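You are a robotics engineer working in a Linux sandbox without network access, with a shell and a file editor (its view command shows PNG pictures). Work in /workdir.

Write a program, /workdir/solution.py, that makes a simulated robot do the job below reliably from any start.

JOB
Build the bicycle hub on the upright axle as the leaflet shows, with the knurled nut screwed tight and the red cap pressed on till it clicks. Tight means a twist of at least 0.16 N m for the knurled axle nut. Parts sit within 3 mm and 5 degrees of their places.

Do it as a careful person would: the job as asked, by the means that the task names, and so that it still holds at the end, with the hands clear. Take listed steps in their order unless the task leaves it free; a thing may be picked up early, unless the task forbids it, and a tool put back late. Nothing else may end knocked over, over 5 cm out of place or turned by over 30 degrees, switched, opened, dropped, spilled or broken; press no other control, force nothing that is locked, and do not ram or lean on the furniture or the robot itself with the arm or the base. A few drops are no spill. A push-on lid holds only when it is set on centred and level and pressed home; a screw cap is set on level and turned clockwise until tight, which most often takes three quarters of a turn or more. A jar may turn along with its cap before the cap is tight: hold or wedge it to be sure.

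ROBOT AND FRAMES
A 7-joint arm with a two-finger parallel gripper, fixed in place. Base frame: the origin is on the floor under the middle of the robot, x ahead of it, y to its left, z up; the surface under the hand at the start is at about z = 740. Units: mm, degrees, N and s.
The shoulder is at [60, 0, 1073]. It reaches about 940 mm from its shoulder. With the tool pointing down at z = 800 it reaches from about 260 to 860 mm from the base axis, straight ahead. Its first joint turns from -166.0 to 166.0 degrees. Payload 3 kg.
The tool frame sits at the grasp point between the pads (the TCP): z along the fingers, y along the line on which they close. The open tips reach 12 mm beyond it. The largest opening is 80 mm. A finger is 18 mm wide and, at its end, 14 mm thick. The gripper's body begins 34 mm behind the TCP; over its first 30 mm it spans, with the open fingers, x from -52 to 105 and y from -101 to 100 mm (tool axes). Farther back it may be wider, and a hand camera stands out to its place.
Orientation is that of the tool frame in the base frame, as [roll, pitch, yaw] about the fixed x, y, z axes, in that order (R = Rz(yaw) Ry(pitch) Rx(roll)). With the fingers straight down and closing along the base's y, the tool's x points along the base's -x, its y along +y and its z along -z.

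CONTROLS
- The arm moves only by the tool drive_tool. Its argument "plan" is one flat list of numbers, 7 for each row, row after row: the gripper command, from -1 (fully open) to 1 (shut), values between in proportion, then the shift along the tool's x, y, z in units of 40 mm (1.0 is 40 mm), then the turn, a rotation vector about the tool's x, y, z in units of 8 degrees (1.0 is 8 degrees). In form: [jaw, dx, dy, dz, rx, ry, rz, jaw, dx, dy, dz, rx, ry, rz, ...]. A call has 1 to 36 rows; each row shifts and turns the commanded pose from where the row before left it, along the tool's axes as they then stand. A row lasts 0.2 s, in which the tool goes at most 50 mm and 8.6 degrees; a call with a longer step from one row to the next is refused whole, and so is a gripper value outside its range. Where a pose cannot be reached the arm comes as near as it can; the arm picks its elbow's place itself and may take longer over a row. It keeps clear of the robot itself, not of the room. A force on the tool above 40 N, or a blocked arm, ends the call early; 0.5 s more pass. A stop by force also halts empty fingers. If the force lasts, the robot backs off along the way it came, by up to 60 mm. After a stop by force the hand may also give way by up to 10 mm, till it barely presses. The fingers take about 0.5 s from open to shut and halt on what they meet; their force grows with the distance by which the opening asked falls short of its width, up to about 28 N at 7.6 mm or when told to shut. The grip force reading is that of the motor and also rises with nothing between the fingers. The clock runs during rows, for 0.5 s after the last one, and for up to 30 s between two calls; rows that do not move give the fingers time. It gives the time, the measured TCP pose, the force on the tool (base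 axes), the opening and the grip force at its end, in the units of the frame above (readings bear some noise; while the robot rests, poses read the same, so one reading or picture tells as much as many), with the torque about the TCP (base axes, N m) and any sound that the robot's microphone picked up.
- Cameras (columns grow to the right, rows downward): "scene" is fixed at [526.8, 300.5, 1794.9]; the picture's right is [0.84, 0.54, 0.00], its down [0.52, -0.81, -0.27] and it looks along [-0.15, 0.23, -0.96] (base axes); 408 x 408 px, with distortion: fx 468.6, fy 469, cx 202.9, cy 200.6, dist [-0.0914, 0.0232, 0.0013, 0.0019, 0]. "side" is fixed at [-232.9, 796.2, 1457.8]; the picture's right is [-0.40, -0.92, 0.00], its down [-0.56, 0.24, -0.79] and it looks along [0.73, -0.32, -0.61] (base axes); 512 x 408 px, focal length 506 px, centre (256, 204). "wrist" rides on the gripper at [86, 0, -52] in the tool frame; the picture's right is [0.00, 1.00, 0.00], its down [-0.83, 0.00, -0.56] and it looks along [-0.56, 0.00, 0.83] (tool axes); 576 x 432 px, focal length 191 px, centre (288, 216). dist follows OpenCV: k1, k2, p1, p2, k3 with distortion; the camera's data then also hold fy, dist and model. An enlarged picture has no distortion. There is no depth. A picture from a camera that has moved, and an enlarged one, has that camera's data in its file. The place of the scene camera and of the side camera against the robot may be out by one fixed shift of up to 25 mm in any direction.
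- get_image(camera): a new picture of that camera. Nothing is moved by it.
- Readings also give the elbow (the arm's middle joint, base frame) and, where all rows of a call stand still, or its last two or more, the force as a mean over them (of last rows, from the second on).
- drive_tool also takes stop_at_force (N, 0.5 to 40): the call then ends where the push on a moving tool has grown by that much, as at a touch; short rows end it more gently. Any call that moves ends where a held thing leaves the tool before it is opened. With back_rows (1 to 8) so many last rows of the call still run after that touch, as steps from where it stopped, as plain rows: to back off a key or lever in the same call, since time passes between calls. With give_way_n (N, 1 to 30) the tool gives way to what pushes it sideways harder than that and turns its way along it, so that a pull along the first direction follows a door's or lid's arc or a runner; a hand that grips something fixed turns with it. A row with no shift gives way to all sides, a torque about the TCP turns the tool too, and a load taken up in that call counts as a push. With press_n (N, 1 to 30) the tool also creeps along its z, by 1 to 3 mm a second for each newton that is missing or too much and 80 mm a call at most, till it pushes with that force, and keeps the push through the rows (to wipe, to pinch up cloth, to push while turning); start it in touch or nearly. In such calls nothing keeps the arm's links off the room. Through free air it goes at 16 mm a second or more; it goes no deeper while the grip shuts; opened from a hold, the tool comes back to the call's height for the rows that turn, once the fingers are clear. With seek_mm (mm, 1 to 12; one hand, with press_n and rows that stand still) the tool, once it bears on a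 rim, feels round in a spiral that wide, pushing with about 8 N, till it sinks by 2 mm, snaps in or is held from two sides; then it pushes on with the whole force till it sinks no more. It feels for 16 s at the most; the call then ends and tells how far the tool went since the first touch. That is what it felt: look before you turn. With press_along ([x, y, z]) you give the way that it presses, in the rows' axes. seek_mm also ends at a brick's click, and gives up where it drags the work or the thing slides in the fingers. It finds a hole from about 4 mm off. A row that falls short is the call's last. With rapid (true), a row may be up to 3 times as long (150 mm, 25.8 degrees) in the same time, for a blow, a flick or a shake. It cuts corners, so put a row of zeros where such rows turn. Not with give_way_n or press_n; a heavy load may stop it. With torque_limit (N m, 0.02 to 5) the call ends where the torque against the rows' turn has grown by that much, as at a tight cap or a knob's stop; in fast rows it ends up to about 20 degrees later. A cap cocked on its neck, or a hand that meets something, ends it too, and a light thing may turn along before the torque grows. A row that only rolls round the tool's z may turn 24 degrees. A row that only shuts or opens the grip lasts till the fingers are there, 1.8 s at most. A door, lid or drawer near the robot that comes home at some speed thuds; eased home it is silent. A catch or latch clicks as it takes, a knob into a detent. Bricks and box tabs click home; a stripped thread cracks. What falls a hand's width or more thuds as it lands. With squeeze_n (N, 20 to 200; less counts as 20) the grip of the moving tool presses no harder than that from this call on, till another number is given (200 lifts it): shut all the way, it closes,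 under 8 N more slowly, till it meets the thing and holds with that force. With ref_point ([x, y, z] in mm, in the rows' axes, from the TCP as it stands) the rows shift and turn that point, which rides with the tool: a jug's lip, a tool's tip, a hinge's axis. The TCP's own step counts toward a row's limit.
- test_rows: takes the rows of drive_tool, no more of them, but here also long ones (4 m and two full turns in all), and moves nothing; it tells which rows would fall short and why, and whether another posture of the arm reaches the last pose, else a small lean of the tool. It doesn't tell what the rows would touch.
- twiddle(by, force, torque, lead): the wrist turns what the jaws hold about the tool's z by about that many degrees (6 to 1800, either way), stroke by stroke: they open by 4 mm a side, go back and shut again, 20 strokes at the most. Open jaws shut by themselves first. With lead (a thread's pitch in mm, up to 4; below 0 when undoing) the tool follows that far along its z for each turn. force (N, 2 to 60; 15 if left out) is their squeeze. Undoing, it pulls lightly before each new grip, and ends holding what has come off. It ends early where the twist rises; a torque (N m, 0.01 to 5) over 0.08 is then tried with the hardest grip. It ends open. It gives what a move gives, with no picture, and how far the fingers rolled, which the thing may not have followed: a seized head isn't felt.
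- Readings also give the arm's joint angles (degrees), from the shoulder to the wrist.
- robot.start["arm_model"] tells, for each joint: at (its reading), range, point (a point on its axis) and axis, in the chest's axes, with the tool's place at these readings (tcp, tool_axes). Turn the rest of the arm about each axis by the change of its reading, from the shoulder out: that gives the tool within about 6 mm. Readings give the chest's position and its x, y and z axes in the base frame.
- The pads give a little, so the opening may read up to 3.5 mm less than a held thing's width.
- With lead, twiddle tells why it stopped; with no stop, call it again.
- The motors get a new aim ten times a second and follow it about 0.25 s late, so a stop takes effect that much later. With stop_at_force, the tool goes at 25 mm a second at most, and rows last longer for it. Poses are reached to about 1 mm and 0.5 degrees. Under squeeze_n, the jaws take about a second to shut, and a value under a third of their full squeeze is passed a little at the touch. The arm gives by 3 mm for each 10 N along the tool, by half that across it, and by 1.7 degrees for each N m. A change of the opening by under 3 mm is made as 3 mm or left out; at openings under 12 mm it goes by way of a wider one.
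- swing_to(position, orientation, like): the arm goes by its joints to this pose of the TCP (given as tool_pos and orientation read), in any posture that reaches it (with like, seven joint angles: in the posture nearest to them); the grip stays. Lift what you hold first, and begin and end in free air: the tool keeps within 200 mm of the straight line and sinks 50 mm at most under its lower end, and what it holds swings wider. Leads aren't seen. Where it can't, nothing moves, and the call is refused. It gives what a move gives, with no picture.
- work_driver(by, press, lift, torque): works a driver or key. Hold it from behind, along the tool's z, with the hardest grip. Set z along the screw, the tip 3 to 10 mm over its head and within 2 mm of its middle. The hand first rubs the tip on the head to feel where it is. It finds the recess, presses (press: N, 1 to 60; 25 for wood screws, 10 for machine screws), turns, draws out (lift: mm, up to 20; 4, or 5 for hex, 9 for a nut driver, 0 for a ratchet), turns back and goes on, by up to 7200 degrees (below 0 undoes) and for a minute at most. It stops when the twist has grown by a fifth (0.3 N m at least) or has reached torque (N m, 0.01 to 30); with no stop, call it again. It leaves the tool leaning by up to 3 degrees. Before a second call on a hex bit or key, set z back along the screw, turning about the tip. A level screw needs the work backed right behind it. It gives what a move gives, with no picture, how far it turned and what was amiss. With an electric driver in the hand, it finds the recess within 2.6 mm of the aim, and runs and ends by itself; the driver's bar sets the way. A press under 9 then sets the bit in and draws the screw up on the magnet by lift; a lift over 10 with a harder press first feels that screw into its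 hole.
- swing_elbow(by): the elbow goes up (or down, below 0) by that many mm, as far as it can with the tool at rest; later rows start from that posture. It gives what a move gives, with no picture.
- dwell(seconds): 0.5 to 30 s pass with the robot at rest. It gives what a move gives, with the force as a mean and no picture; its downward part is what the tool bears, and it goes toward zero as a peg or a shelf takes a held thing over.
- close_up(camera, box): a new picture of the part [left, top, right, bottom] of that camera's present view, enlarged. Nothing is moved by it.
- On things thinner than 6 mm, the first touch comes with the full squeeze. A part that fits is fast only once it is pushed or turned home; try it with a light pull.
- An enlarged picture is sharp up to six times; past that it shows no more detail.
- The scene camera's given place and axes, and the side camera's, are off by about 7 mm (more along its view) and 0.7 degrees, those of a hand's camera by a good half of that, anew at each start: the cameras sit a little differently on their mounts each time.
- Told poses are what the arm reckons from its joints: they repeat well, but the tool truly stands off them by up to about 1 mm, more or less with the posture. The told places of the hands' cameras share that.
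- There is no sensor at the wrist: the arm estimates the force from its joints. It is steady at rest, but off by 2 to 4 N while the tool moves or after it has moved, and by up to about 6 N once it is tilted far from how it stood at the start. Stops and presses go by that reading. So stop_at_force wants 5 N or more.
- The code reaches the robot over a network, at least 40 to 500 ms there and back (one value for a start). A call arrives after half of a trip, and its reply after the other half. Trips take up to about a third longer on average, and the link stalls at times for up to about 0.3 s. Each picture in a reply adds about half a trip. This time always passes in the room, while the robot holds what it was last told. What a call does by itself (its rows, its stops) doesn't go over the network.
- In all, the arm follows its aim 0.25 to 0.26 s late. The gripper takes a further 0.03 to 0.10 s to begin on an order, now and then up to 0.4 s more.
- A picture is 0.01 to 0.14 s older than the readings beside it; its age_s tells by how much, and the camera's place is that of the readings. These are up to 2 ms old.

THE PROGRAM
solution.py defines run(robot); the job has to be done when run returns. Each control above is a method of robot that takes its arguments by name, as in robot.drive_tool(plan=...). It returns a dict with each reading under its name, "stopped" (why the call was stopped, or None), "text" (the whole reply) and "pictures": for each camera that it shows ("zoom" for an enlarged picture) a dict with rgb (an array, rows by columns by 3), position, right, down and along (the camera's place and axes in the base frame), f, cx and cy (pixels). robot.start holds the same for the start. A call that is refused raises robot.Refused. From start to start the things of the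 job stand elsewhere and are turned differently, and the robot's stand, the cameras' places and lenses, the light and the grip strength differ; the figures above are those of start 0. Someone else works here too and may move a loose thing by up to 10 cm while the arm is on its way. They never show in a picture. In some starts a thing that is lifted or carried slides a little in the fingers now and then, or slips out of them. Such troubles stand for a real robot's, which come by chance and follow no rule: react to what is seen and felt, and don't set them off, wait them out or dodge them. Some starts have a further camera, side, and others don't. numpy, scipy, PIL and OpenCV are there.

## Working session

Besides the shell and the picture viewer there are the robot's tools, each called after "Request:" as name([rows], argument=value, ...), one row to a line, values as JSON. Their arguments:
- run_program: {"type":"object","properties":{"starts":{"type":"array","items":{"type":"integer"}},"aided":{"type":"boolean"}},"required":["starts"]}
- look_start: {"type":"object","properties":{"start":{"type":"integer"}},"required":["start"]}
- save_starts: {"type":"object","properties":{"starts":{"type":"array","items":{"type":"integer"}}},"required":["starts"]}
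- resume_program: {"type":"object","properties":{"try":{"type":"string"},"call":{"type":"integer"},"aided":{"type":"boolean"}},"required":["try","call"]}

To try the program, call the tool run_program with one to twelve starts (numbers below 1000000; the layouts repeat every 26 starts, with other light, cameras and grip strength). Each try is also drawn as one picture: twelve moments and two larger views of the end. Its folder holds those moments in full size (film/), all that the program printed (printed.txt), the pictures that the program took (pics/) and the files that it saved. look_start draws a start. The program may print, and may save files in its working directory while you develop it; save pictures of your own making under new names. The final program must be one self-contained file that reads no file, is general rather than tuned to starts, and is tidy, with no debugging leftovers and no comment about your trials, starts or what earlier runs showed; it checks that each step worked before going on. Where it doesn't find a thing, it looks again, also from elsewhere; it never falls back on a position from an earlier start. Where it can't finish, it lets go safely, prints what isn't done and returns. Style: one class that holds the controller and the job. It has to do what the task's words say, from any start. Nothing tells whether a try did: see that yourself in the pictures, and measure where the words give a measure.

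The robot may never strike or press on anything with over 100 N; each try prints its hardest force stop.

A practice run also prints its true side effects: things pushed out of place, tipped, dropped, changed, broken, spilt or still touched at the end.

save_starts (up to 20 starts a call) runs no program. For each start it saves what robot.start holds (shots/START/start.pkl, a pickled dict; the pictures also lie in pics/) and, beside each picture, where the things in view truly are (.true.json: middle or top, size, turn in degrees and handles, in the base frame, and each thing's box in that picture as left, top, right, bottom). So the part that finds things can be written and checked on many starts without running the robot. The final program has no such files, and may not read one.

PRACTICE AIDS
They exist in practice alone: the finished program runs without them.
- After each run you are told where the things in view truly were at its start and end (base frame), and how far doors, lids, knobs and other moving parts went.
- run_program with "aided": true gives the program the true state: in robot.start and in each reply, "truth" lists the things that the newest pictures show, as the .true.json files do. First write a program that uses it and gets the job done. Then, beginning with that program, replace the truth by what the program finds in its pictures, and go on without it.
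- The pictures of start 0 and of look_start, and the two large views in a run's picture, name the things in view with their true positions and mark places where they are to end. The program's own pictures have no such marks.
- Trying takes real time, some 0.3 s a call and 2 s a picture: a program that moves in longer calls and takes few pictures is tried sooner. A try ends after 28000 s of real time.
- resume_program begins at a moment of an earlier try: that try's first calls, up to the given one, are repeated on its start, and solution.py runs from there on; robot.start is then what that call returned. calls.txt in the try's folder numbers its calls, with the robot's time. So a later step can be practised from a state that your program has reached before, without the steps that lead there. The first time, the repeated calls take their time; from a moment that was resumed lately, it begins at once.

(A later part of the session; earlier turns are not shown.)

```bash
cd /workdir && cat src/c_robot.py
```

```text
class HubBuilder:
    """The controller and the job."""

    def __init__(self, robot):
        self.robot = robot
        self.jaw = -1.0
        self.mount = np.zeros(6)    # the hand camera's offset from its given place
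        self.axle = None            # the axle's line, at the table top
        self.tip = None             # the same, as the fingers feel it
        self.facing = 0.0           # the heading from the table's front to its back
        self.leaflet = None         # the middle of its foot, and its heading
        self.colour = None          # the table's, in the hand camera
        self.loose = []             # the parts on the table
        self.fitted = []            # the parts on the axle
        self.heard = ''
        self.load = None            # the held part's surface, in the tool frame
        self.note(robot.start)
        self.rebase()
        pic = self.snap()
        self.lens = dict(pic, position=(pic['position'] - self.pos) @ self.axes, tool_axes=np.eye(3),
                         **{name: pic[name] @ self.axes for name in ('right', 'down', 'along')})

    # ---- the arm ----

    def note(self, reply):
        self.reply = reply
        self.pos = np.array(reply['tool_pos'], float)
        self.axes = Rotation.from_euler('xyz', reply['orientation'], degrees=True).as_matrix()
        self.width = reply['width']
        return reply

    def rebase(self):
        """Takes the measured pose for the commanded one, from which the rows of a call count."""
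        heading = heading_of(self.axes[:, 1]) - 90
        lean = np.degrees(np.arctan2(self.axes[:, 2] @ way(heading), -self.axes[2, 2]))
        self.aim, self.aim_axes = Pose(self.pos, heading, lean), self.axes

    def rows(self, path, step=40.0):
        """The rows that take the tool along a path of poses, and the pose that each of them ends at."""
        rows, poses, start, axes = [], [], self.aim, self.aim_axes
        wrist = self.reply['joint angles'][6]
        for goal in path:
            wrist += wrap(azimuth(goal.pos) - azimuth(start.pos))
            turn = wrap(goal.heading - start.heading)
            if abs(turn) > 10 and not -207 < wrist - turn < 117:
                turn -= 360 * np.sign(turn)
            shift, tip = goal.pos - start.pos, goal.lean - start.lean
            count = int(max(np.linalg.norm(shift) / step, np.hypot(turn, tip) / 7)) + 1
            for share in np.arange(1, count + 1) / count:
                poses.append(Pose(start.pos + share * shift, start.heading + share * turn, start.lean + share * tip))
                after = attitude(*poses[-1][1:])
                roll = Rotation.from_matrix(axes.T @ after).as_rotvec(degrees=True)
                rows.append([self.jaw, *(shift @ axes / count / 40), *(roll / 8)])
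                axes = after
            start, wrist = goal, wrist - turn
        return rows, poses

    def still(self, count):
        return [[self.jaw, 0, 0, 0, 0, 0, 0]] * count

    def drive(self, rows, **options):
        """Runs rows; True if nothing stopped them."""
        for first in range(0, len(rows), 36):
            reply = self.note(self.robot.drive_tool(plan=np.ravel(rows[first:first + 36]).tolist(), **options))
            self.heard += str(reply.get('heard', ''))
            if reply['stopped'] or 'leant on' in reply['text'] or 'out of reach' in reply['text']:
                self.rebase()
                return False
        return True

    def move(self, *path, step=40.0, rest=1, **options):
        """Moves along a path of poses; True if nothing stopped the tool."""
        if not self.drive(self.rows(path, step)[0] + self.still(rest), **options):
            return False
        self.aim, self.aim_axes = path[-1], attitude(*path[-1][1:])
        if not options:
            # In free air the measured pose shows, but for some friction, what the commanded one really is.
            miss, twist = self.pos - self.aim.pos, Rotation.from_matrix(self.axes @ self.aim_axes.T).as_rotvec()
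            self.aim = self.aim._replace(pos=self.aim.pos + 0.6 * miss)
            self.aim_axes = Rotation.from_rotvec(0.6 * twist).as_matrix() @ self.aim_axes
            if np.linalg.norm(miss) > 2 or np.linalg.norm(twist) > 0.02:
                self.rebase()
        return True

    def can_follow(self, path):
        """Whether the arm's joints allow a path, and the forearm has room at its end."""
        if self.forearm_gaps(self.rows(path)[1], self.obstacles())[-1] < 4:
            return False
        plan = np.ravel(self.rows(path, step=120.0)[0])
        try:
            return len(plan) <= 7 * 36 and 'would fall short' not in self.robot.test_rows(plan=plan.tolist())['text']
        except self.robot.Refused:
            return False

    def set_jaws(self, width):
        self.jaw = 1 - width / 40
        if abs(self.width - width) > 1:
            self.drive(self.still(4))

    def lower(self, pose, force, step=3.0):
        """Goes to a pose, or until the push has grown by force; True if the tool met something."""
        return not self.move(pose, step=step, rest=2, stop_at_force=force)

    def straighten(self):
        """Undoes the drift of the arm's posture; the hand has to be upright and high over the table."""
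        if abs(self.reply['joint angles'][2]) > 30:
            toward = azimuth(self.pos)
            like = [toward, -10, 0, 120, 0, 65, wrap(toward - self.aim.heading)]
            try:
                self.note(self.robot.swing_to(position=self.pos.tolist(), orientation=self.reply['orientation'], like=like))
            except self.robot.Refused:
                return
            self.rebase()

    def rise(self, z):
        """Goes straight up to that height, if the tool is under it."""
        if self.pos[2] < z - 1:
            self.move(self.aim._replace(pos=at(self.pos, z)), step=25.0)

    # ---- keeping clear ----

    def hand_boxes(self, width):
        """The hand as boxes in the tool frame: their low corners and their high corners."""
        half = width / 2
        boxes = np.array([
            [(-PAD, half, -TIP), (PAD, half + 15, TIP)], [(-PAD, -half - 15, -TIP), (PAD, -half, TIP)],
            [(-11, half, -34), (11, half + 27, -TIP)], [(-11, -half - 27, -34), (11, -half, -TIP)],
            [(-24, -101, -50), (24, 101, -34)], [(-31, -104, -105), (31, 104, -50)],
            [(-53, -18, -95), (-24, 18, -45)], [(-55, -55, -270), (55, 55, -105)],
            [(24, -12, -100), (90, 12, -58)], [(72, -16, -85), (96, 16, -44)], [(90, -16, -85), (108, 16, -58)]], float)
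        boxes[-2:] += self.mount[:3]
        return boxes[:, 0], boxes[:, 1]

    def obstacles(self, but=None):
        """Points on all that stands on the table."""
        plate = level_grid((0, 0), PLATE[:2], 10.0, 0.0).reshape(-1, 3)[:, :2] @ turn2(self.facing).T
        points = [self.axle + np.c_[plate, np.full(len(plate), PLATE[2])], turned_surface(AXLE, self.axle)]
        points += [circle(self.axle + at(turn2(self.facing) @ bolt, 16), 5, count=6)[0] for bolt in BOLTS]
        points += [surface(part) for part in self.loose + self.fitted if but is None or apart(part.centre, but.centre) > 1]
        foot, heading = self.leaflet
        across, up = np.meshgrid(np.linspace(-0.5, 0.5, 36) * (LEAFLET_WIDTH + 12), np.linspace(0, 1.02, 28))
        points.append(leaflet_points(foot - 8 * way(heading), heading, across.ravel(), up.ravel()))
        return np.concatenate(points)

    def clearance(self, poses, points, width, load=None):
        """The least distance from the hand, and from a load in it, to the points; from the hand's body to the table."""
        low, high = self.hand_boxes(width)
        if load is not None:
            low, high = np.vstack([low, load.min(0)]), np.vstack([high, load.max(0)])
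        middle, half = (low + high) / 2, (high - low) / 2
        least = 50.0
        for pose in poses:
            axes = attitude(pose.heading, pose.lean)
            local = (points - pose.pos) @ axes
            local = local[np.all((local > low.min(0) - least) & (local < high.max(0) + least), 1)]
            gaps = np.linalg.norm(np.maximum(np.abs(local[:, None] - middle) - half, 0), axis=2)
            bottoms = pose.pos[2] + middle @ axes[2] - half @ np.abs(axes[2])
            least = min(least, gaps.min(initial=least), bottoms[4:11].min() - self.axle[2])
        return least

    def forearm_gaps(self, poses, points):
        """The distance from the wrist and the forearm to the points at each pose, as the joints follow by the least motion."""
        angles, balls = np.array(self.reply['joint angles'], float), []
        for pose in poses:
            goal = attitude(pose.heading, pose.lean)
            for _ in range(3):
                joints, axes, tcp, tool = arm_at(self.robot.start['arm_model'], angles)
                miss = np.r_[(pose.pos - tcp) / 1000, cv2.Rodrigues(goal @ tool.T)[0].ravel()]
                jacobian = np.c_[np.cross(axes, (tcp - joints) / 1000), axes].T
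                angles += np.degrees(jacobian.T @ np.linalg.solve(jacobian @ jacobian.T + 1e-4 * np.eye(6), miss))
            bend = (joints[4] + tcp - 207 * tool[:, 2]) / 2
            balls.append(np.vstack([joints[4] + FOREARM @ [axes[5], -axes[4]], bend]))
        return cKDTree(points).query(balls)[0].min(1) - FOREARM_RADIUS

    def route(self, goal):
        """A path up, across and down to a pose, over all loose parts but no higher than need be; None if there is none."""
        def upright(pose):
            beyond = max(apart(pose.pos, SHOULDER) - 740, 0)
            return Pose(pose.pos - beyond * way(azimuth(pose.pos)), pose.heading, 0.0)

        points, width = self.obstacles(), max(self.width, 40 * (1 - self.jaw))
        hang = TIP if self.load is None else max(self.load[:, 2].max(), TIP)
        for z in self.axle[2] + hang + np.arange(82, 400, 25):
            first, last = (pose._replace(pos=at(pose.pos, max(z, pose.pos[2]))) for pose in (self.aim, goal))
            far = abs(wrap(last.heading - first.heading)) > 20 or abs(last.pos[2] - first.pos[2]) > 100
            across = [first, *(upright(pose) for pose in (first, last) if far and abs(pose.lean) > 3), last]
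            poses, up = self.rows(across, step=20.0)[1], len(self.rows([first], step=20.0)[1])
            if self.clearance(poses[up:], points, width, self.load) > 18 and self.forearm_gaps(poses, points)[up:].min() > 18:
                return across + [goal]
        return None

    def go(self, goal):
        """Travels to a pose in free air; True if the tool got there."""
        path = self.route(goal)
        if path is None or not self.move(*path):
            return False
        if np.linalg.norm(self.pos - goal.pos) > 2.0:
            self.move(goal)
        return np.linalg.norm(self.pos - goal.pos) < 3.0

    def can_descend(self, pose, above):
        """Whether the arm can get to that far above a pose and come down to it."""
        if self.forearm_gaps(self.rows([pose], step=200.0)[1][::-3][::-1], self.obstacles())[-1] < 0:
            return False
        path = self.route(raised(pose, above))
        return path is not None and self.can_follow(path + [pose])

    # ---- looking ----

    def snap(self):
        return remounted(dict(self.robot.get_image(camera='wrist')['pictures']['wrist'], tool_axes=self.axes), self.mount)

    def enlarge(self, middle, half):
        """An enlarged picture of the hand camera, as the robot gives it."""
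        size = np.array(self.lens['rgb'].shape[1::-1])
        half = np.clip(half, size[0] / 12, size[0] / 2 - 1) * size / size[0]
        middle = np.clip(middle, half, size - half)
        box = np.r_[middle - half, middle + half].tolist()
        return dict(self.robot.close_up(camera='wrist', box=box)['pictures']['zoom'], tool_axes=self.axes)

    def zoom(self, point, span):
        """An enlarged picture that reaches span to either side of a point, as the robot gives it."""
        lens, local = remounted(self.lens, self.mount), (point - self.pos) @ self.axes
        return self.enlarge(project(lens, local), span * pixels_per_mm(lens, local))

    def spot_plate(self):
        """The plate's rough place and heading, from the fixed cameras or else from the hand's."""
        region = np.array([550.0, 0.0, TABLE + WASHER_TOP]), (550, 900), 1.5
        for camera in ('scene', 'side'):
            pic = self.robot.start['pictures'].get(camera)
            plate = pic and find_plate(pic, *region)
            if plate:
                yield plate
        here = azimuth(self.pos)
        for heading in sorted((-60, -30, 0, 30, 60), key=lambda heading: abs(heading - here)):
            self.rise(TABLE + 370)
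            self.move(Pose(at(SHOULDER + 480 * way(heading), TABLE + 370), heading, 0.0))
            plate = find_plate(remounted(self.zoom(at(SHOULDER + 600 * way(heading), TABLE), 330), self.mount), *region)
            if plate:
                yield plate

    def find_axle(self):
        """Looks at the plate's washers from several sides, which gives both the axle's and the camera's place."""
        views = [(60, 290, 0, 0), (0, 215, -80, 0), (0, 215, 0, 20), (0, 215, 90, 0), (0, 215, 45, -15), (0, 200, 0, 0),
                 (20, 230, -40, 10), (20, 230, 70, 10), (-20, 220, 130, 0)]
        for middle, heading, _ in self.spot_plate():
            x, sights = np.r_[np.zeros(6), middle, TABLE + WASHER_TOP, heading], []
            for count, (back, height, turn, lean) in enumerate(views, 1):
                self.move(Pose(at(x[6:8], TABLE + height) - back * way(x[9]), x[9] + turn, lean), rest=2)
                raw = self.zoom(x[6:9], 95 if sights else 140)
                pic = remounted(raw, x[:6])
                plate = find_plate(pic, x[6:9], (120, 120), 1.0)
                if plate:
                    washers = [(bolt, fit_washer(pic, at(guess, x[8]))) for bolt, guess in zip(BOLTS, plate[2])]
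                    sights += [(raw, bolt, uv) for bolt, uv in washers if uv is not None]
                if not sights:
                    break
                x, misses = fit_mount(sights, x)
                if count >= 6 and (misses < 0.4).sum() >= max(16, 0.7 * len(sights)):
                    x, _ = fit_mount([sight for sight, miss in zip(sights, misses) if miss < 0.4], x)
                    self.mount, self.axle, self.facing = x[:6], at(x[6:8], x[8] - WASHER_TOP), x[9]
                    self.tip = self.axle.copy()
                    return
        raise RuntimeError('the axle holder was not found')

    def feel_axle(self):
        """Shuts the fingers on the axle's tip from two sides, which centres the hand on it, and touches its top."""
        self.set_jaws(30)
        for turn in (90, 0):
            pose = self.over_axle(AXLE_TOP + 1, turn=turn)
            self.move(raised(pose, 25))
            blocked = self.lower(pose, 8, step=5.0)
            self.set_jaws(0)
            if blocked or not self.holds(AXLE_TIP):
                self.set_jaws(30)
                raise RuntimeError('the axle is not where its holder was seen')
            across = way(pose.heading + 90)
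            self.robot.say('felt', (self.pos - self.axle) @ across)
            self.tip = self.tip + (self.pos - self.tip) @ across * across
            self.set_jaws(30)
            self.move(raised(pose, 25))
        self.set_jaws(0)
        if not self.lower(pose._replace(pos=self.tip + (AXLE_TOP + TIP - 8) * UP), 6, step=1.5):
            raise RuntimeError('the top of the axle was not felt')
        self.tip[2] = self.pos[2] - TIP - AXLE_TOP
        self.robot.say('top', self.tip[2], self.axle[2])
        self.rise(self.pos[2] + 30)

    def over_axle(self, height, back=0.0, left=0.0, turn=0.0, lean=0.0):
        """A pose given in the table's own directions."""
        return Pose(self.axle + height * UP - back * way(self.facing) + left * way(self.facing + 90), self.facing + turn, lean)

    def ground(self, point):
        """The height of what a part at that place stands on: the plate or the table."""
        on_plate = np.all(np.abs((point[:2] - self.axle[:2]) @ turn2(self.facing)) < PLATE[:2])
        return self.axle[2] + on_plate * PLATE[2]
```

```bash
cd /workdir && cat src/e_job.py
```

```text
    # ---- taking a part ----

    @staticmethod
    def grip_width(part):
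        """The part's width where the fingers hold it: an upright shell is held by its boss, a lying one by a flange."""
        return 2 * (widest(part.kind) if is_lying(part) else OUTLINES[part.kind][0][0])

    def grip_pose(self, part, heading, lean, off=(0.0, 0.0)):
        """The pose that holds a part as deeply as the table, or the shell's flange, lets the fingers go.

        off moves it along the heading and up, to get round what is in the way.
        """
        centre, floor = part.centre, self.ground(part.centre) + 0.5
        if part.kind == 'shell' and is_lying(part):
            centre, floor = centre + SHELL_FLANGE * part.axis, centre[2] - TIP
        elif part.kind == 'shell':
            floor = centre[2] + SHELL_FLANGE + 3
        side = np.sign(lean)
        edge = attitude(heading, lean) @ [side * PAD, 0, TIP]
        ahead = off[0] - side * PAD * max(1 - abs(lean) / 45, 0)
        return Pose(at(centre, floor + off[1]) - edge + ahead * way(heading), heading, lean)

    @staticmethod
    def ways_to_take(part):
        """Yields (cost, part, heading, lean, off, lean to set it down with, or None to carry it to the axle).

        Taking a part with one lean and setting it down with another tips it over; with the same lean, it only moves.
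        """
        forward, backward = ((30, -55), (-45, 45)) if part.kind == 'shell' else ((22, -48), (-45, 24))
        exact, high = (0.0, 0.0), half_height(part.kind) / 2 if part.kind != 'shell' else 0.0
        moves = [(5 + abs(lean) / 10 + 4 * (off != exact), lean, off, lean)
                 for lean in (0, 4, 8, 12, 18, 25, -4, -8, -15, -22, -29, -36, -44, -52) for off in (exact, (5, high), (-5, high))]
        if is_lying(part):
            for axis in (part.axis,) if part.kind == 'cap' else (part.axis, -part.axis):
                end, heading = part._replace(axis=axis), heading_of(axis)
                yield 0, end, heading + 180, forward[0], exact, forward[1]
                yield 1, end, heading, backward[0], exact, backward[1]
                for (cost, *rest), turn in product(moves, (0, 180, 15, 195, -15, 165)):
                    yield cost + (turn % 180 > 0) * 3, end, heading + turn, *rest
            return
        ways = [(0, 0, exact, None)] if is_upright(part) else [(0, forward[0], exact, forward[1]), (1, backward[0], exact, backward[1])]
        for (cost, *rest), turn in product(ways + moves, np.arange(-105, 226, 7.5)):
            yield cost + abs(turn) / 150, part, azimuth(part.centre) + turn, *rest

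    def grips(self, part, shunned):
        """Yields the ways to take a part for which the hand has room, the best first; those like a shunned pose come late."""
        near = [pose.heading for pose in shunned if apart(pose.pos, part.centre) < 40]
        ways = [(cost + 3 * sum(abs(wrap(heading - other)) < 30 for other in near), end, heading, *rest)
                for cost, end, heading, *rest in self.ways_to_take(part)]
        points, ready = self.obstacles(but=part), []
        points = points[np.hypot(*(points - part.centre)[:, :2].T) < 330]
        for number, (cost, end, heading, lean, off, after) in enumerate(sorted(ways, key=lambda option: option[0])):
            while ready and ready[0][0] <= cost:
                yield heappop(ready)[2]
            pose = self.grip_pose(end, heading, lean, off)
            if not within_reach(pose) or self.clearance([pose], points, self.grip_width(part) + 6) < 2.5:
                continue
            for spare in (18, 6):
                opening = self.grip_width(part) + spare
                room = self.clearance([raised(pose, by) for by in range(0, 160, 20)], points, opening)
                if room > 2.5:
                    heappush(ready, (cost + (spare < 18) + max(14 - room, 0) / 5, number, Grip(end, pose, off, opening, after)))
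                    break
        yield from (grip for _, _, grip in sorted(ready))

    def plan_grip(self, kind, shunned):
        """The best grip on a known part of that kind, or None. Parts near the axle go first, while there is room."""
        def rank(part):
            return sum(apart(part.centre, pose.pos) < 40 for pose in shunned) // 2, apart(part.centre, self.axle)

        for part in sorted((part for part in self.loose if part.kind == kind), key=rank):
            for grip in self.grips(part, shunned):
                if self.can_descend(grip.pose, self.look_height(part)):
                    return grip
        return None

    @staticmethod
    def look_height(part):
        """How far over its grip the hand looks at a part: so that the fingers stay above the tallest loose one."""
        return 50.0 if part.kind == 'shell' and not is_lying(part) else 85.0

    def corrected(self, grip, seen):
        """The grip, moved to where its part is now seen; None if the part stands otherwise, or if there is no room."""
        agreement = seen.axis @ grip.part.axis
        if seen.kind != 'cap' and agreement < 0:
            seen, agreement = seen._replace(axis=-seen.axis), -agreement
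        turn = wrap(heading_of(seen.axis) - heading_of(grip.part.axis)) if is_lying(seen) else 0.0
        pose = self.grip_pose(seen, grip.pose.heading + turn, grip.pose.lean, grip.off)
        if agreement > 0.97 and self.clearance([pose], self.obstacles(but=seen), grip.opening) > 1.5 and self.can_follow([pose]):
            return grip._replace(part=seen, pose=pose)
        return None

    def holds(self, width):
        return -4.0 < self.width - width < 2.0

    def take(self, grip):
        """Comes down round a part and shuts the fingers; True if they hold it."""
        part, pose, _, opening, _ = grip
        self.forget(part)
        self.move(raised(pose, self.look_height(part) - 5))
        blocked = self.lower(raised(pose, 12), 8, step=5.0) or self.lower(pose, 8, step=2.0)
        if not blocked or self.pos[2] < pose.pos[2] + 2:
            self.set_jaws(0)
            if self.holds(self.grip_width(part)):
                self.load = (surface(part) - self.pos) @ self.axes
                return True
            self.set_jaws(opening)
        self.rise(pose.pos[2] + self.look_height(part))
        return False

    def let_go(self, width):
        self.set_jaws(min(width + 16, 80))
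        self.load = None

    def set_down(self, lean):
        """Sets the held part down on a free, handy spot of the table, with that lean of the hand."""
        points, width, plans = self.obstacles(), self.width, []
        for back in (-60, 0, 60, 110):
            for left in (-280, -220, -160, -100, 100, 160, 220, 280):
                spot = self.over_axle(0, back, left).pos
                room = np.hypot(*(points - spot)[:, :2].T).min()
                cost = max(150 - room, 0) / 20 + abs(apart(spot, SHOULDER) - 560) / 60 + apart(spot, self.pos) / 300
                for turn in (180, 135, 90, 45, 0, -45):
                    heading = azimuth(spot) + turn
                    depth = max(tip_depth(lean), -(self.load @ attitude(heading, lean)[2]).min())
                    pose = Pose(spot + depth * UP, heading, lean)
                    if room > 45 and within_reach(pose):
                        plans.append((cost + abs(wrap(heading - self.aim.heading)) / 200, pose))
        for _, pose in sorted(plans, key=lambda plan: plan[0]):
            if self.clearance([pose, raised(pose, 60)], points, width + 16) > 4 and self.can_descend(pose, 30):
                break
        else:
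            raise RuntimeError('there is no free spot to set a part down on')
        if self.go(raised(pose, 30)) and self.holds(width):
            self.lower(raised(pose, -3), 6, step=2.0)
        elif self.holds(width):
            raise RuntimeError('the arm was stopped on its way')
        self.let_go(width)
        self.rise(self.pos[2] + 70)

    def fetch(self, kind):
        """Ends with an upright part of that kind in the upright hand, after re-standing it if need be; True if so."""
        shunned = []
        for _ in range(24):
            grip = self.plan_grip(kind, shunned)
            if grip is None:
                self.survey()
                grip = self.plan_grip(kind, shunned)
                if grip is None:
                    return False
            self.robot.say('grip', kind, grip.part.centre.round(), grip.part.axis.round(2), round(wrap(grip.pose.heading - azimuth(grip.pose.pos))), grip.pose.lean, grip.after)
            self.set_jaws(grip.opening)
            seen = self.inspect(grip.part) if self.go(raised(grip.pose, self.look_height(grip.part))) else None
            final = seen and self.corrected(grip, seen)
            if final and self.take(final):
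                if final.after is None:
                    return True
                self.set_down(final.after)
                self.survey()
            elif final or not seen or abs(seen.axis @ grip.part.axis) > 0.97:
                shunned.append(grip.pose)
        return False

    # ---- fitting a part ----

    def thread_on(self, kind, home):
        """Carries the held part to the axle, lowers it over the tip and lets go; the height of its top, or None."""
        width, hang, self.heard = self.width, self.load[:, 2].max(), ''
        heading = self.aim.heading + azimuth(self.axle) - azimuth(self.pos)

        def bottom_at(height):
            return Pose(self.tip + (height + hang) * UP, heading, 0.0)

        # As low as the palm, the fingers or the part's own seat allow.
        goal = bottom_at({'spacer': max(home - 13, 122), 'bearing': 136, 'shell': 57, 'nut': 142, 'cap': 153}[kind])
        if self.go(bottom_at(AXLE_TOP + 24)) and self.move(bottom_at(AXLE_TOP + 8), rest=2):
            met = self.lower(bottom_at(AXLE_TOP - 6), 6, step=1.5)
            if met and self.holds(width) and self.pos[2] > bottom_at(AXLE_TOP - 3).pos[2]:
                self.drive(self.still(2), press_n=10, seek_mm=5)
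                self.rebase()
            if self.holds(width) and self.pos[2] < bottom_at(AXLE_TOP - 3).pos[2]:
                self.lower(goal, 12 if kind == 'bearing' else 7, step=2.0)
                self.let_go(width)
                return self.pos[2] - self.tip[2] - hang + 2 * half_height(kind)
        if self.holds(width):
            self.rise(self.pos[2] + 25)
            self.set_down(0.0)
        else:
            self.let_go(width)
        return None

    def push_down(self, home, opening, heading, lean=0.0, ahead=0.0, short=0.8):
        """Pushes on the stack with the finger tips, astride the axle; the height at which they came to rest.

        The arm gives under the load, so the push goes in short strokes, each steered back onto the axle's line.
        """
        edge = attitude(heading, lean) @ [PAD * np.sign(lean), 0, TIP] - ahead * way(heading)

        def tips_at(height):
            return Pose(self.tip + height * UP - edge, heading, lean)

        def height():
            return (self.pos + edge - self.tip)[2]

        self.go(tips_at(AXLE_TOP + 30))
        self.set_jaws(opening)
        self.move(tips_at(max(AXLE_TOP, home) + 10), rest=2)
        self.lower(tips_at(home), 6, step=4.0)
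        idle = self.reply['contact_force'][2]
        for _ in range(40):
            spare = HARDEST_PUSH - (self.reply['contact_force'][2] - idle)
            if spare < 2 or height() < home + short or 'snap' in self.heard:
                break
            miss = tips_at(height()).pos - self.pos
            steer = miss * max(1 - 0.6 / max(np.linalg.norm(miss), 0.6), 0)
            stroke = min(np.clip(height() - home, 2, 8), spare / 2)
            if self.lower(Pose(self.aim.pos + steer - stroke * UP, heading, lean), spare + 5, step=2.0):
                break
        rest = height()
        self.rise(tips_at(AXLE_TOP + 30).pos[2])
        return rest

    def push_low_bearing(self, home):
        """Pushes the first bearing down to its spacer. The palm would meet the axle, so the hand leans far over."""
        lean, opening, plans = 55.0, 17.0, []
        self.push_down(AXLE_TOP - 42, opening, self.aim.heading, short=2.5)
        points = self.obstacles()
        points = points[np.hypot(*(points - self.axle)[:, :2].T) > 16]
        for turn in range(-90, 151, 15):
            heading = azimuth(self.axle) + turn
            pose = Pose(self.axle + home * UP - attitude(heading, lean) @ [PAD, 0, TIP], heading, lean)
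            room = self.clearance([raised(pose, by) for by in range(0, 140, 20)], points, opening)
            if within_reach(pose) and room > 3:
                plans.append((abs(turn - 55) / 40 + max(12 - room, 0), pose))
        for _, pose in sorted(plans, key=lambda plan: plan[0]):
            if self.can_descend(pose, AXLE_TOP + 30 - home):
                return self.push_down(home, opening, pose.heading, lean)
        raise RuntimeError('the hand has no room beside the axle')

    def tighten_nut(self, top):
        """Runs the nut down and pulls it tight; True if the twist rose as far as asked twice in a row."""
        pose = Pose(self.tip + (top + 1) * UP, azimuth(self.tip), 0.0)
        self.set_jaws(43)
        if not self.go(raised(pose, 35)) or self.lower(pose, 8):
            return False
        stops = 0
        for _ in range(9):
            reply = self.note(self.robot.twiddle(by=540, force=25, torque=NUT_TWIST, lead=NUT_PITCH))
            self.rebase()
            if reply['stopped'] and 'torque' not in reply['stopped']:
                break
            stops = 0 if not reply['stopped'] else stops + 1 if abs(reply['fingers rolled']) < 15 else 1
            if stops == 2:
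                # A last pull with the hardest grip, as tight as the pads go.
                self.set_jaws(0)
                self.drive([[self.jaw, 0, 0, 0, 0, 0, 0.25]] * 4 + self.still(1))
                break
        self.set_jaws(43)
        self.rebase()
        return stops == 2

    def drive_home(self, kind, home, top):
        """Brings the part that is on the axle, with its top at that height, to its seat; True if it is felt there."""
        self.rise(self.axle[2] + AXLE_TOP + 45)
        if home < 100:
            return kind == 'spacer' or abs(self.push_low_bearing(home) - home) < 2
        if kind == 'nut' and not self.tighten_nut(top):
            return False
        opening = {'shell': 24, 'bearing': 17, 'spacer': 14, 'nut': 17, 'cap': 0}[kind]
        rest = self.push_down(home, opening, self.aim.heading, short=-2 if kind == 'cap' else 0.8)
        self.robot.say('rest', kind, rest, home, self.heard)
        if kind == 'cap':
            return abs(rest - home) < (1.5 if 'snap' in self.heard else 0.5)
        return abs(rest - home) < 1.8

    def fit(self, kind, home):
        """One step of the leaflet."""
        top = None
        for _ in range(8):
            if top is None:
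                self.survey()
                if not self.fetch(kind):
                    raise RuntimeError(f'no {kind} was found within reach')
                top = self.thread_on(kind, home)
            felt = top is not None and self.drive_home(kind, home, top)
            self.rise(self.axle[2] + AXLE_TOP + 45)
            top = self.top_on_axle(kind, home)
            if felt and top is not None and top < home + 3:
                self.fitted.append(Part(kind, self.axle + (home - half_height(kind)) * UP, UP))
                return
        raise RuntimeError(f'the {kind} did not go home')

    def withdraw(self):
        """Sets down what the hand still holds, opens it and lifts it clear."""
        try:
            if self.load is not None:
                self.rise(self.pos[2] + 30)
                self.set_down(self.aim.lean)
            if self.leaflet and not self.go(self.over_axle(300, back=100)):
                self.rise(TABLE + 300)
        except (RuntimeError, self.robot.Refused) as trouble:
            print(f'The hand could not be cleared: {trouble}.')

    def build(self):
        try:
            self.find_axle()
            self.feel_axle()
            self.find_leaflet()
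            for kind, home in STEPS:
                self.robot.say('STEP', kind)
                self.fit(kind, home)
            print('The hub is built.')
        except (RuntimeError, self.robot.Refused) as trouble:
            missing = ', '.join(kind for kind, _ in STEPS[len(self.fitted):])
            print(f'Stopped: {trouble}. Not fitted: {missing}.')
        self.withdraw()
```

```bash
cd /workdir && cat src/d_look.py && cat src/z_dev.py && cat dev/mk.sh dev/off.py dev/t_plan.py dev/devlog.py
```

```text
    def find_leaflet(self):
        """Finds the leaflet, which the arm has to keep clear of."""
        for left, turn in ((0, 0), (100, 15), (-100, -15)):
            self.move(self.over_axle(300, 60, left, turn, lean=38))
            pic = remounted(self.enlarge(np.array([288, 190]), 200), self.mount)
            self.leaflet = match_leaflet(pic, self.axle, self.facing)
            if self.leaflet:
                return
        raise RuntimeError('the leaflet was not found')

    def fingers(self):
        """The corners of the fingers' boxes, a little enlarged."""
        low, high = self.hand_boxes(self.width)
        return [self.pos + np.array(list(product(*zip(a - 3, b + 3)))) @ self.axes.T for a, b in zip(low[:4], high[:4])]

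    def parts_in(self, pic, kinds, tolerance):
        """The loose parts of those kinds that a picture shows, the best fitting first."""
        stack = [surface(part) for part in self.fitted] + [turned_surface(AXLE[:4], self.axle), turned_surface(AXLE[4:], self.axle)]
        hidden, tints = covered(pic, self.fingers() + stack), colours(pic, self.colour)
        behind = covered(pic, [leaflet_points(*self.leaflet, *np.reshape(np.mgrid[-215:216:43, 0:1.01:0.1], (2, -1)))])
        scale = pixels_per_mm(pic, point_at(pic, np.array(pic['rgb'].shape[1::-1]) / 2, TABLE))
        fits, found = [], []
        for kind in kinds:
            for outline in blobs(tints, kind, scale, hidden):
                column, row = outline.mean(0).astype(int)
                if inside(pic, outline, 2).all() and not behind[row, column]:
                    fits.append(fit_loose(pic, kind, outline, self.ground))
        for misfit, part in sorted(filter(None, fits), key=lambda fit: fit[0]):
            alone = all(apart(part.centre, other.centre) > 0.8 * max(widest(part.kind), widest(other.kind)) + 5 for other in found)
            if alone and misfit < tolerance * widest(part.kind) and apart(part.centre, SHOULDER) < 920:
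                found.append(turned_by_its_hole(pic, part, self.loose) if part.kind == 'cap' else part)
                self.robot.say('seen', part.kind, part.centre.round(1), found[-1].axis.round(2), round(misfit, 2))
        return found

    def forget(self, part):
        self.loose = [other for other in self.loose if other.kind != part.kind or apart(other.centre, part.centre) > 12]

    def remember(self, parts):
        for part in parts:
            self.forget(part)
        self.loose += parts

    def survey(self):
        """Looks over the table, from one viewpoint after another until all the parts still to be fitted are seen."""
        wanted, self.loose = Counter(kind for kind, _ in STEPS[len(self.fitted):]), []
        for viewpoint in VIEWPOINTS:
            if self.go(self.over_axle(*viewpoint)) and viewpoint is VIEWPOINTS[0]:
                self.straighten()
            self.set_jaws(80)
            tiles = [remounted(self.enlarge(np.array([u, v]), 100), self.mount) for u in (96, 288, 480) for v in (72, 216)]
            pic = top_view(tiles, self.aim.heading, self.axle[2])
            if self.colour is None:
                self.colour = np.median(pic['rgb'], (0, 1))
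            self.remember(self.parts_in(pic, wanted, 0.12))
            if not wanted - Counter(part.kind for part in self.loose):
                return

    def inspect(self, part):
        """The part as it looks from close by, or None. Whatever else is under the hand is noted, too."""
        self.remember([other for other in self.parts_in(self.snap(), OUTLINES, 0.08) if apart(other.centre, self.pos) < 170])
        pic = remounted(self.zoom(part.centre, 30 + widest(part.kind) + half_height(part.kind)), self.mount)
        seen = [other for other in self.parts_in(pic, [part.kind], 0.1) if apart(other.centre, part.centre) < 12][:1]
        self.forget(part)
        self.remember(seen)
        return seen[0] if seen else None

    def top_on_axle(self, kind, home):
        """The height of the top of such a part on the axle, at its seat or over it; None if none is seen there."""
        def placed(x):
            return Part(kind, self.axle + (x[0] - half_height(kind)) * UP, UP)

        self.set_jaws(80)
        for turn in (0, 50, -50):
            self.go(Pose(self.axle + 215 * UP - 60 * way(self.facing + turn), self.facing + turn, 0.0))
            middle = self.axle + ((home + AXLE_TOP) / 2 - half_height(kind)) * UP
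            pic = remounted(self.zoom(middle, 90), self.mount)
            outlines = blobs(colours(pic, self.colour), kind, pixels_per_mm(pic, middle), covered(pic, self.fingers()))
            fits = [fit_outline(pic, outline, placed, [home]) for outline in outlines]
            tops = [(misfit, part.centre[2] + half_height(kind) - self.axle[2]) for misfit, part in fits]
            self.robot.say('tops', kind, home, np.round(sorted(tops)[:3], 2).tolist())
            tops = [(misfit, top) for misfit, top in tops if misfit < 1.2 and home - 6 < top < AXLE_TOP + 2 * half_height(kind) + 3]
            if tops:
                return min(tops)[1]
        return None


def run(robot):
    spy = Spy(robot); spy.owner = b = HubBuilder.__new__(HubBuilder)
    try:
        b.__init__(spy); b.build()
    finally: spy.close()
cd /workdir; cat src/a_head.py src/b_vision.py src/c_robot.py src/d_look.py src/e_job.py dev/devlog.py src/${1:-z_dev}.py > solution.py; python -c "import ast;ast.parse(open('solution.py').read())"
import sys,pickle; sys.path.insert(0,'/workdir/dev')
from show import *
import arm as _arm
exec(''.join(open(f'/workdir/src/{f}.py').read() for f in ('a_head','b_vision','c_robot','d_look','e_job')))
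class Fake:
    Refused=KeyError
    def __init__(s,n): s.start=pickle.load(open(f'/workdir/shots/{n%26}/start.pkl','rb'))
    def test_rows(s,plan):
        b=s.b; m=s.start['arm_model']; q=np.array(b.reply['joint angles'],float); pos,R=b.aim.pos.copy(),b.aim_axes.copy(); rng=np.array(m['range'])
        for row in np.reshape(plan,(-1,7)):
            pos=pos+R@row[1:4]*40; R=R@Rotation.from_rotvec(row[4:]*8,degrees=True).as_matrix()
            for _ in range(12):
                J,A,t,T=arm_at(m,q); e=np.r_[(pos-t)/1000,cv2.Rodrigues(R@T.T)[0].ravel()]
                Jc=np.c_[np.cross(A,(t-J)/1000),A].T
                q=np.clip(q+np.degrees(Jc.T@np.linalg.solve(Jc@Jc.T+1e-4*np.eye(6),e)),rng[:,0],rng[:,1])
            if np.abs(e).max()>0.003: return dict(text='would fall short')
        return dict(text='ok')
    def say(s,*a): pass
def builder(run,p=None):
    P=load(run); p=p or [p for p in P if 'survey' in p['who']][-1]
    b=HubBuilder.__new__(HubBuilder); b.robot=Fake(int(run.split('start')[1])); b.robot.b=b
    T=[t for t in _arm.trace(run) if t[0]<=p['n']][-1]
    b.jaw=-1; b.mount=p['mount']; b.load=None; b.heard=''
    for k,v in p['state'].items(): setattr(b,k,v)
    b.tip=b.axle; b.loose=[Part(*x) for x in p['loose']]; b.fitted=[Part(*x) for x in p['fitted']]
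    b.note({'tool_pos':p['pos'],'orientation':Rotation.from_matrix(p['tool_axes']).as_euler('xyz',degrees=True),'width':p['width'],'joint angles':T[4]}); b.rebase()
    return b,P
exec(open('/workdir/dev/off.py').read())
import time
for run in sys.argv[1:]:
    b,P=builder(run); st=[p for p in P if 'survey' in p['who']][-1]
    T=[p for p in P if 'survey' in p['who'] and p['n']>st['n']-40 and p['n']<st['n']-20][-1]
    b,_=builder(run,T); b.loose=[Part(*x) for x in st['loose']]
    kind=STEPS[len(b.fitted)][0]; t0=time.time(); g=b.plan_grip(kind,[])
    print(run,kind,[p.centre.round() for p in b.loose if p.kind==kind],g and (round(wrap(g.pose.heading-azimuth(g.pose.pos))),g.pose.lean,g.off,g.after),round(time.time()-t0,1))
    if g is None:
        part=[p for p in b.loose if p.kind==kind][0]
        for g in list(b.grips(part,[]))[:14]:
            path=b.route(raised(g.pose,85))
            print(round(wrap(g.pose.heading-azimuth(g.pose.pos))),g.pose.lean,g.off,path and (b.forearm_gaps(b.rows(path+[g.pose])[1],b.obstacles())[-1].round(),b.robot.test_rows(np.ravel(b.rows(path+[g.pose],120)[0])),len(b.rows(path+[g.pose],120)[0])))

import pickle as _pk
class Spy:
    """Development only: records every reply."""
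    def __init__(s, robot):
        s._r=robot; s.start=robot.start; s.Refused=robot.Refused; s.f=open('trace.txt','w'); s.n=0; s.pics=[]; s.truth=robot.start.get('truth'); s.owner=None; s.old={}
    def say(s,*a):
        print('    #',*a,file=s.f); s.f.flush()
    def __getattr__(s,name):
        def fn(**k):
            import sys
            fr=sys._getframe(1); who=[]
            while fr and len(who)<5:
                if fr.f_code.co_name not in ('drive','move','<module>','enlarge','run','build','fit'): who.append(fr.f_code.co_name)
                if fr.f_code.co_name=='run': break
                fr=fr.f_back
            who='<'.join(who[:3])
            r=getattr(s._r,name)(**k); s.n+=1
            if r.get('truth'): s.truth=r['truth']
            opts={a:b for a,b in k.items() if a not in('plan','box','camera')}
            o=s.owner
            if 'tool_pos' in r:
                extra=[l[:150] for l in r['text'].split('\n') if not l.startswith('stop') and l.split(':')[0] not in ('time','tool_pos','orientation','contact_force','mean force','moment','width','grasp_force','joint angles','elbow','chest position','chest axes',"joints allow a turn about the tool's z of")]
                print(s.n,who,len(k.get('plan',[]))//7,list(opts.values()) or '','t',r['time'],r['tool_pos'],[round(a) for a in r['orientation']],'F',[round(a) for a in r['contact_force']],'w',r['width'],'q',[round(q) for q in r['joint angles']],(r['stopped'] or '').split('; the commanded')[0][:110],extra or '',file=s.f)
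            else: print(s.n,who,name,r['text'][:120] if name=='test_rows' else '',file=s.f)
            for t in r.get('truth') or []:
                key=(t['name'],tuple(t['centre']),t['tilt'])
                if key not in s.old and s.n>1 and t['size'][0]<60 and t['size'][2]<80: print('      truth',t['name'],t['centre'],'yaw',t['yaw'],'tilt',t['tilt'],file=s.f)
                s.old[key]=1
            for c,p in (r.get('pictures') or {}).items():
                if 'find_axle' in who and s.n>4: continue
                s.pics.append(dict(p,rgb=cv2.imencode('.jpg',p['rgb'],[cv2.IMWRITE_JPEG_QUALITY,97,cv2.IMWRITE_JPEG_SAMPLING_FACTOR,cv2.IMWRITE_JPEG_SAMPLING_FACTOR_444])[1].tobytes(),n=s.n,who=who,kind=c,pos=o.pos,tool_axes=o.axes,mount=o.mount.copy(),width=o.width,truth=r.get('truth'),state={a:getattr(o,a) for a in ('axle','facing','leaflet','colour') if hasattr(o,a)},fitted=[tuple(p) for p in o.fitted],loose=[tuple(p) for p in o.loose]))
            s.f.flush()
            return r
        return fn
    def close(s): _pk.dump(s.pics,open('pics.pkl','wb'))
```

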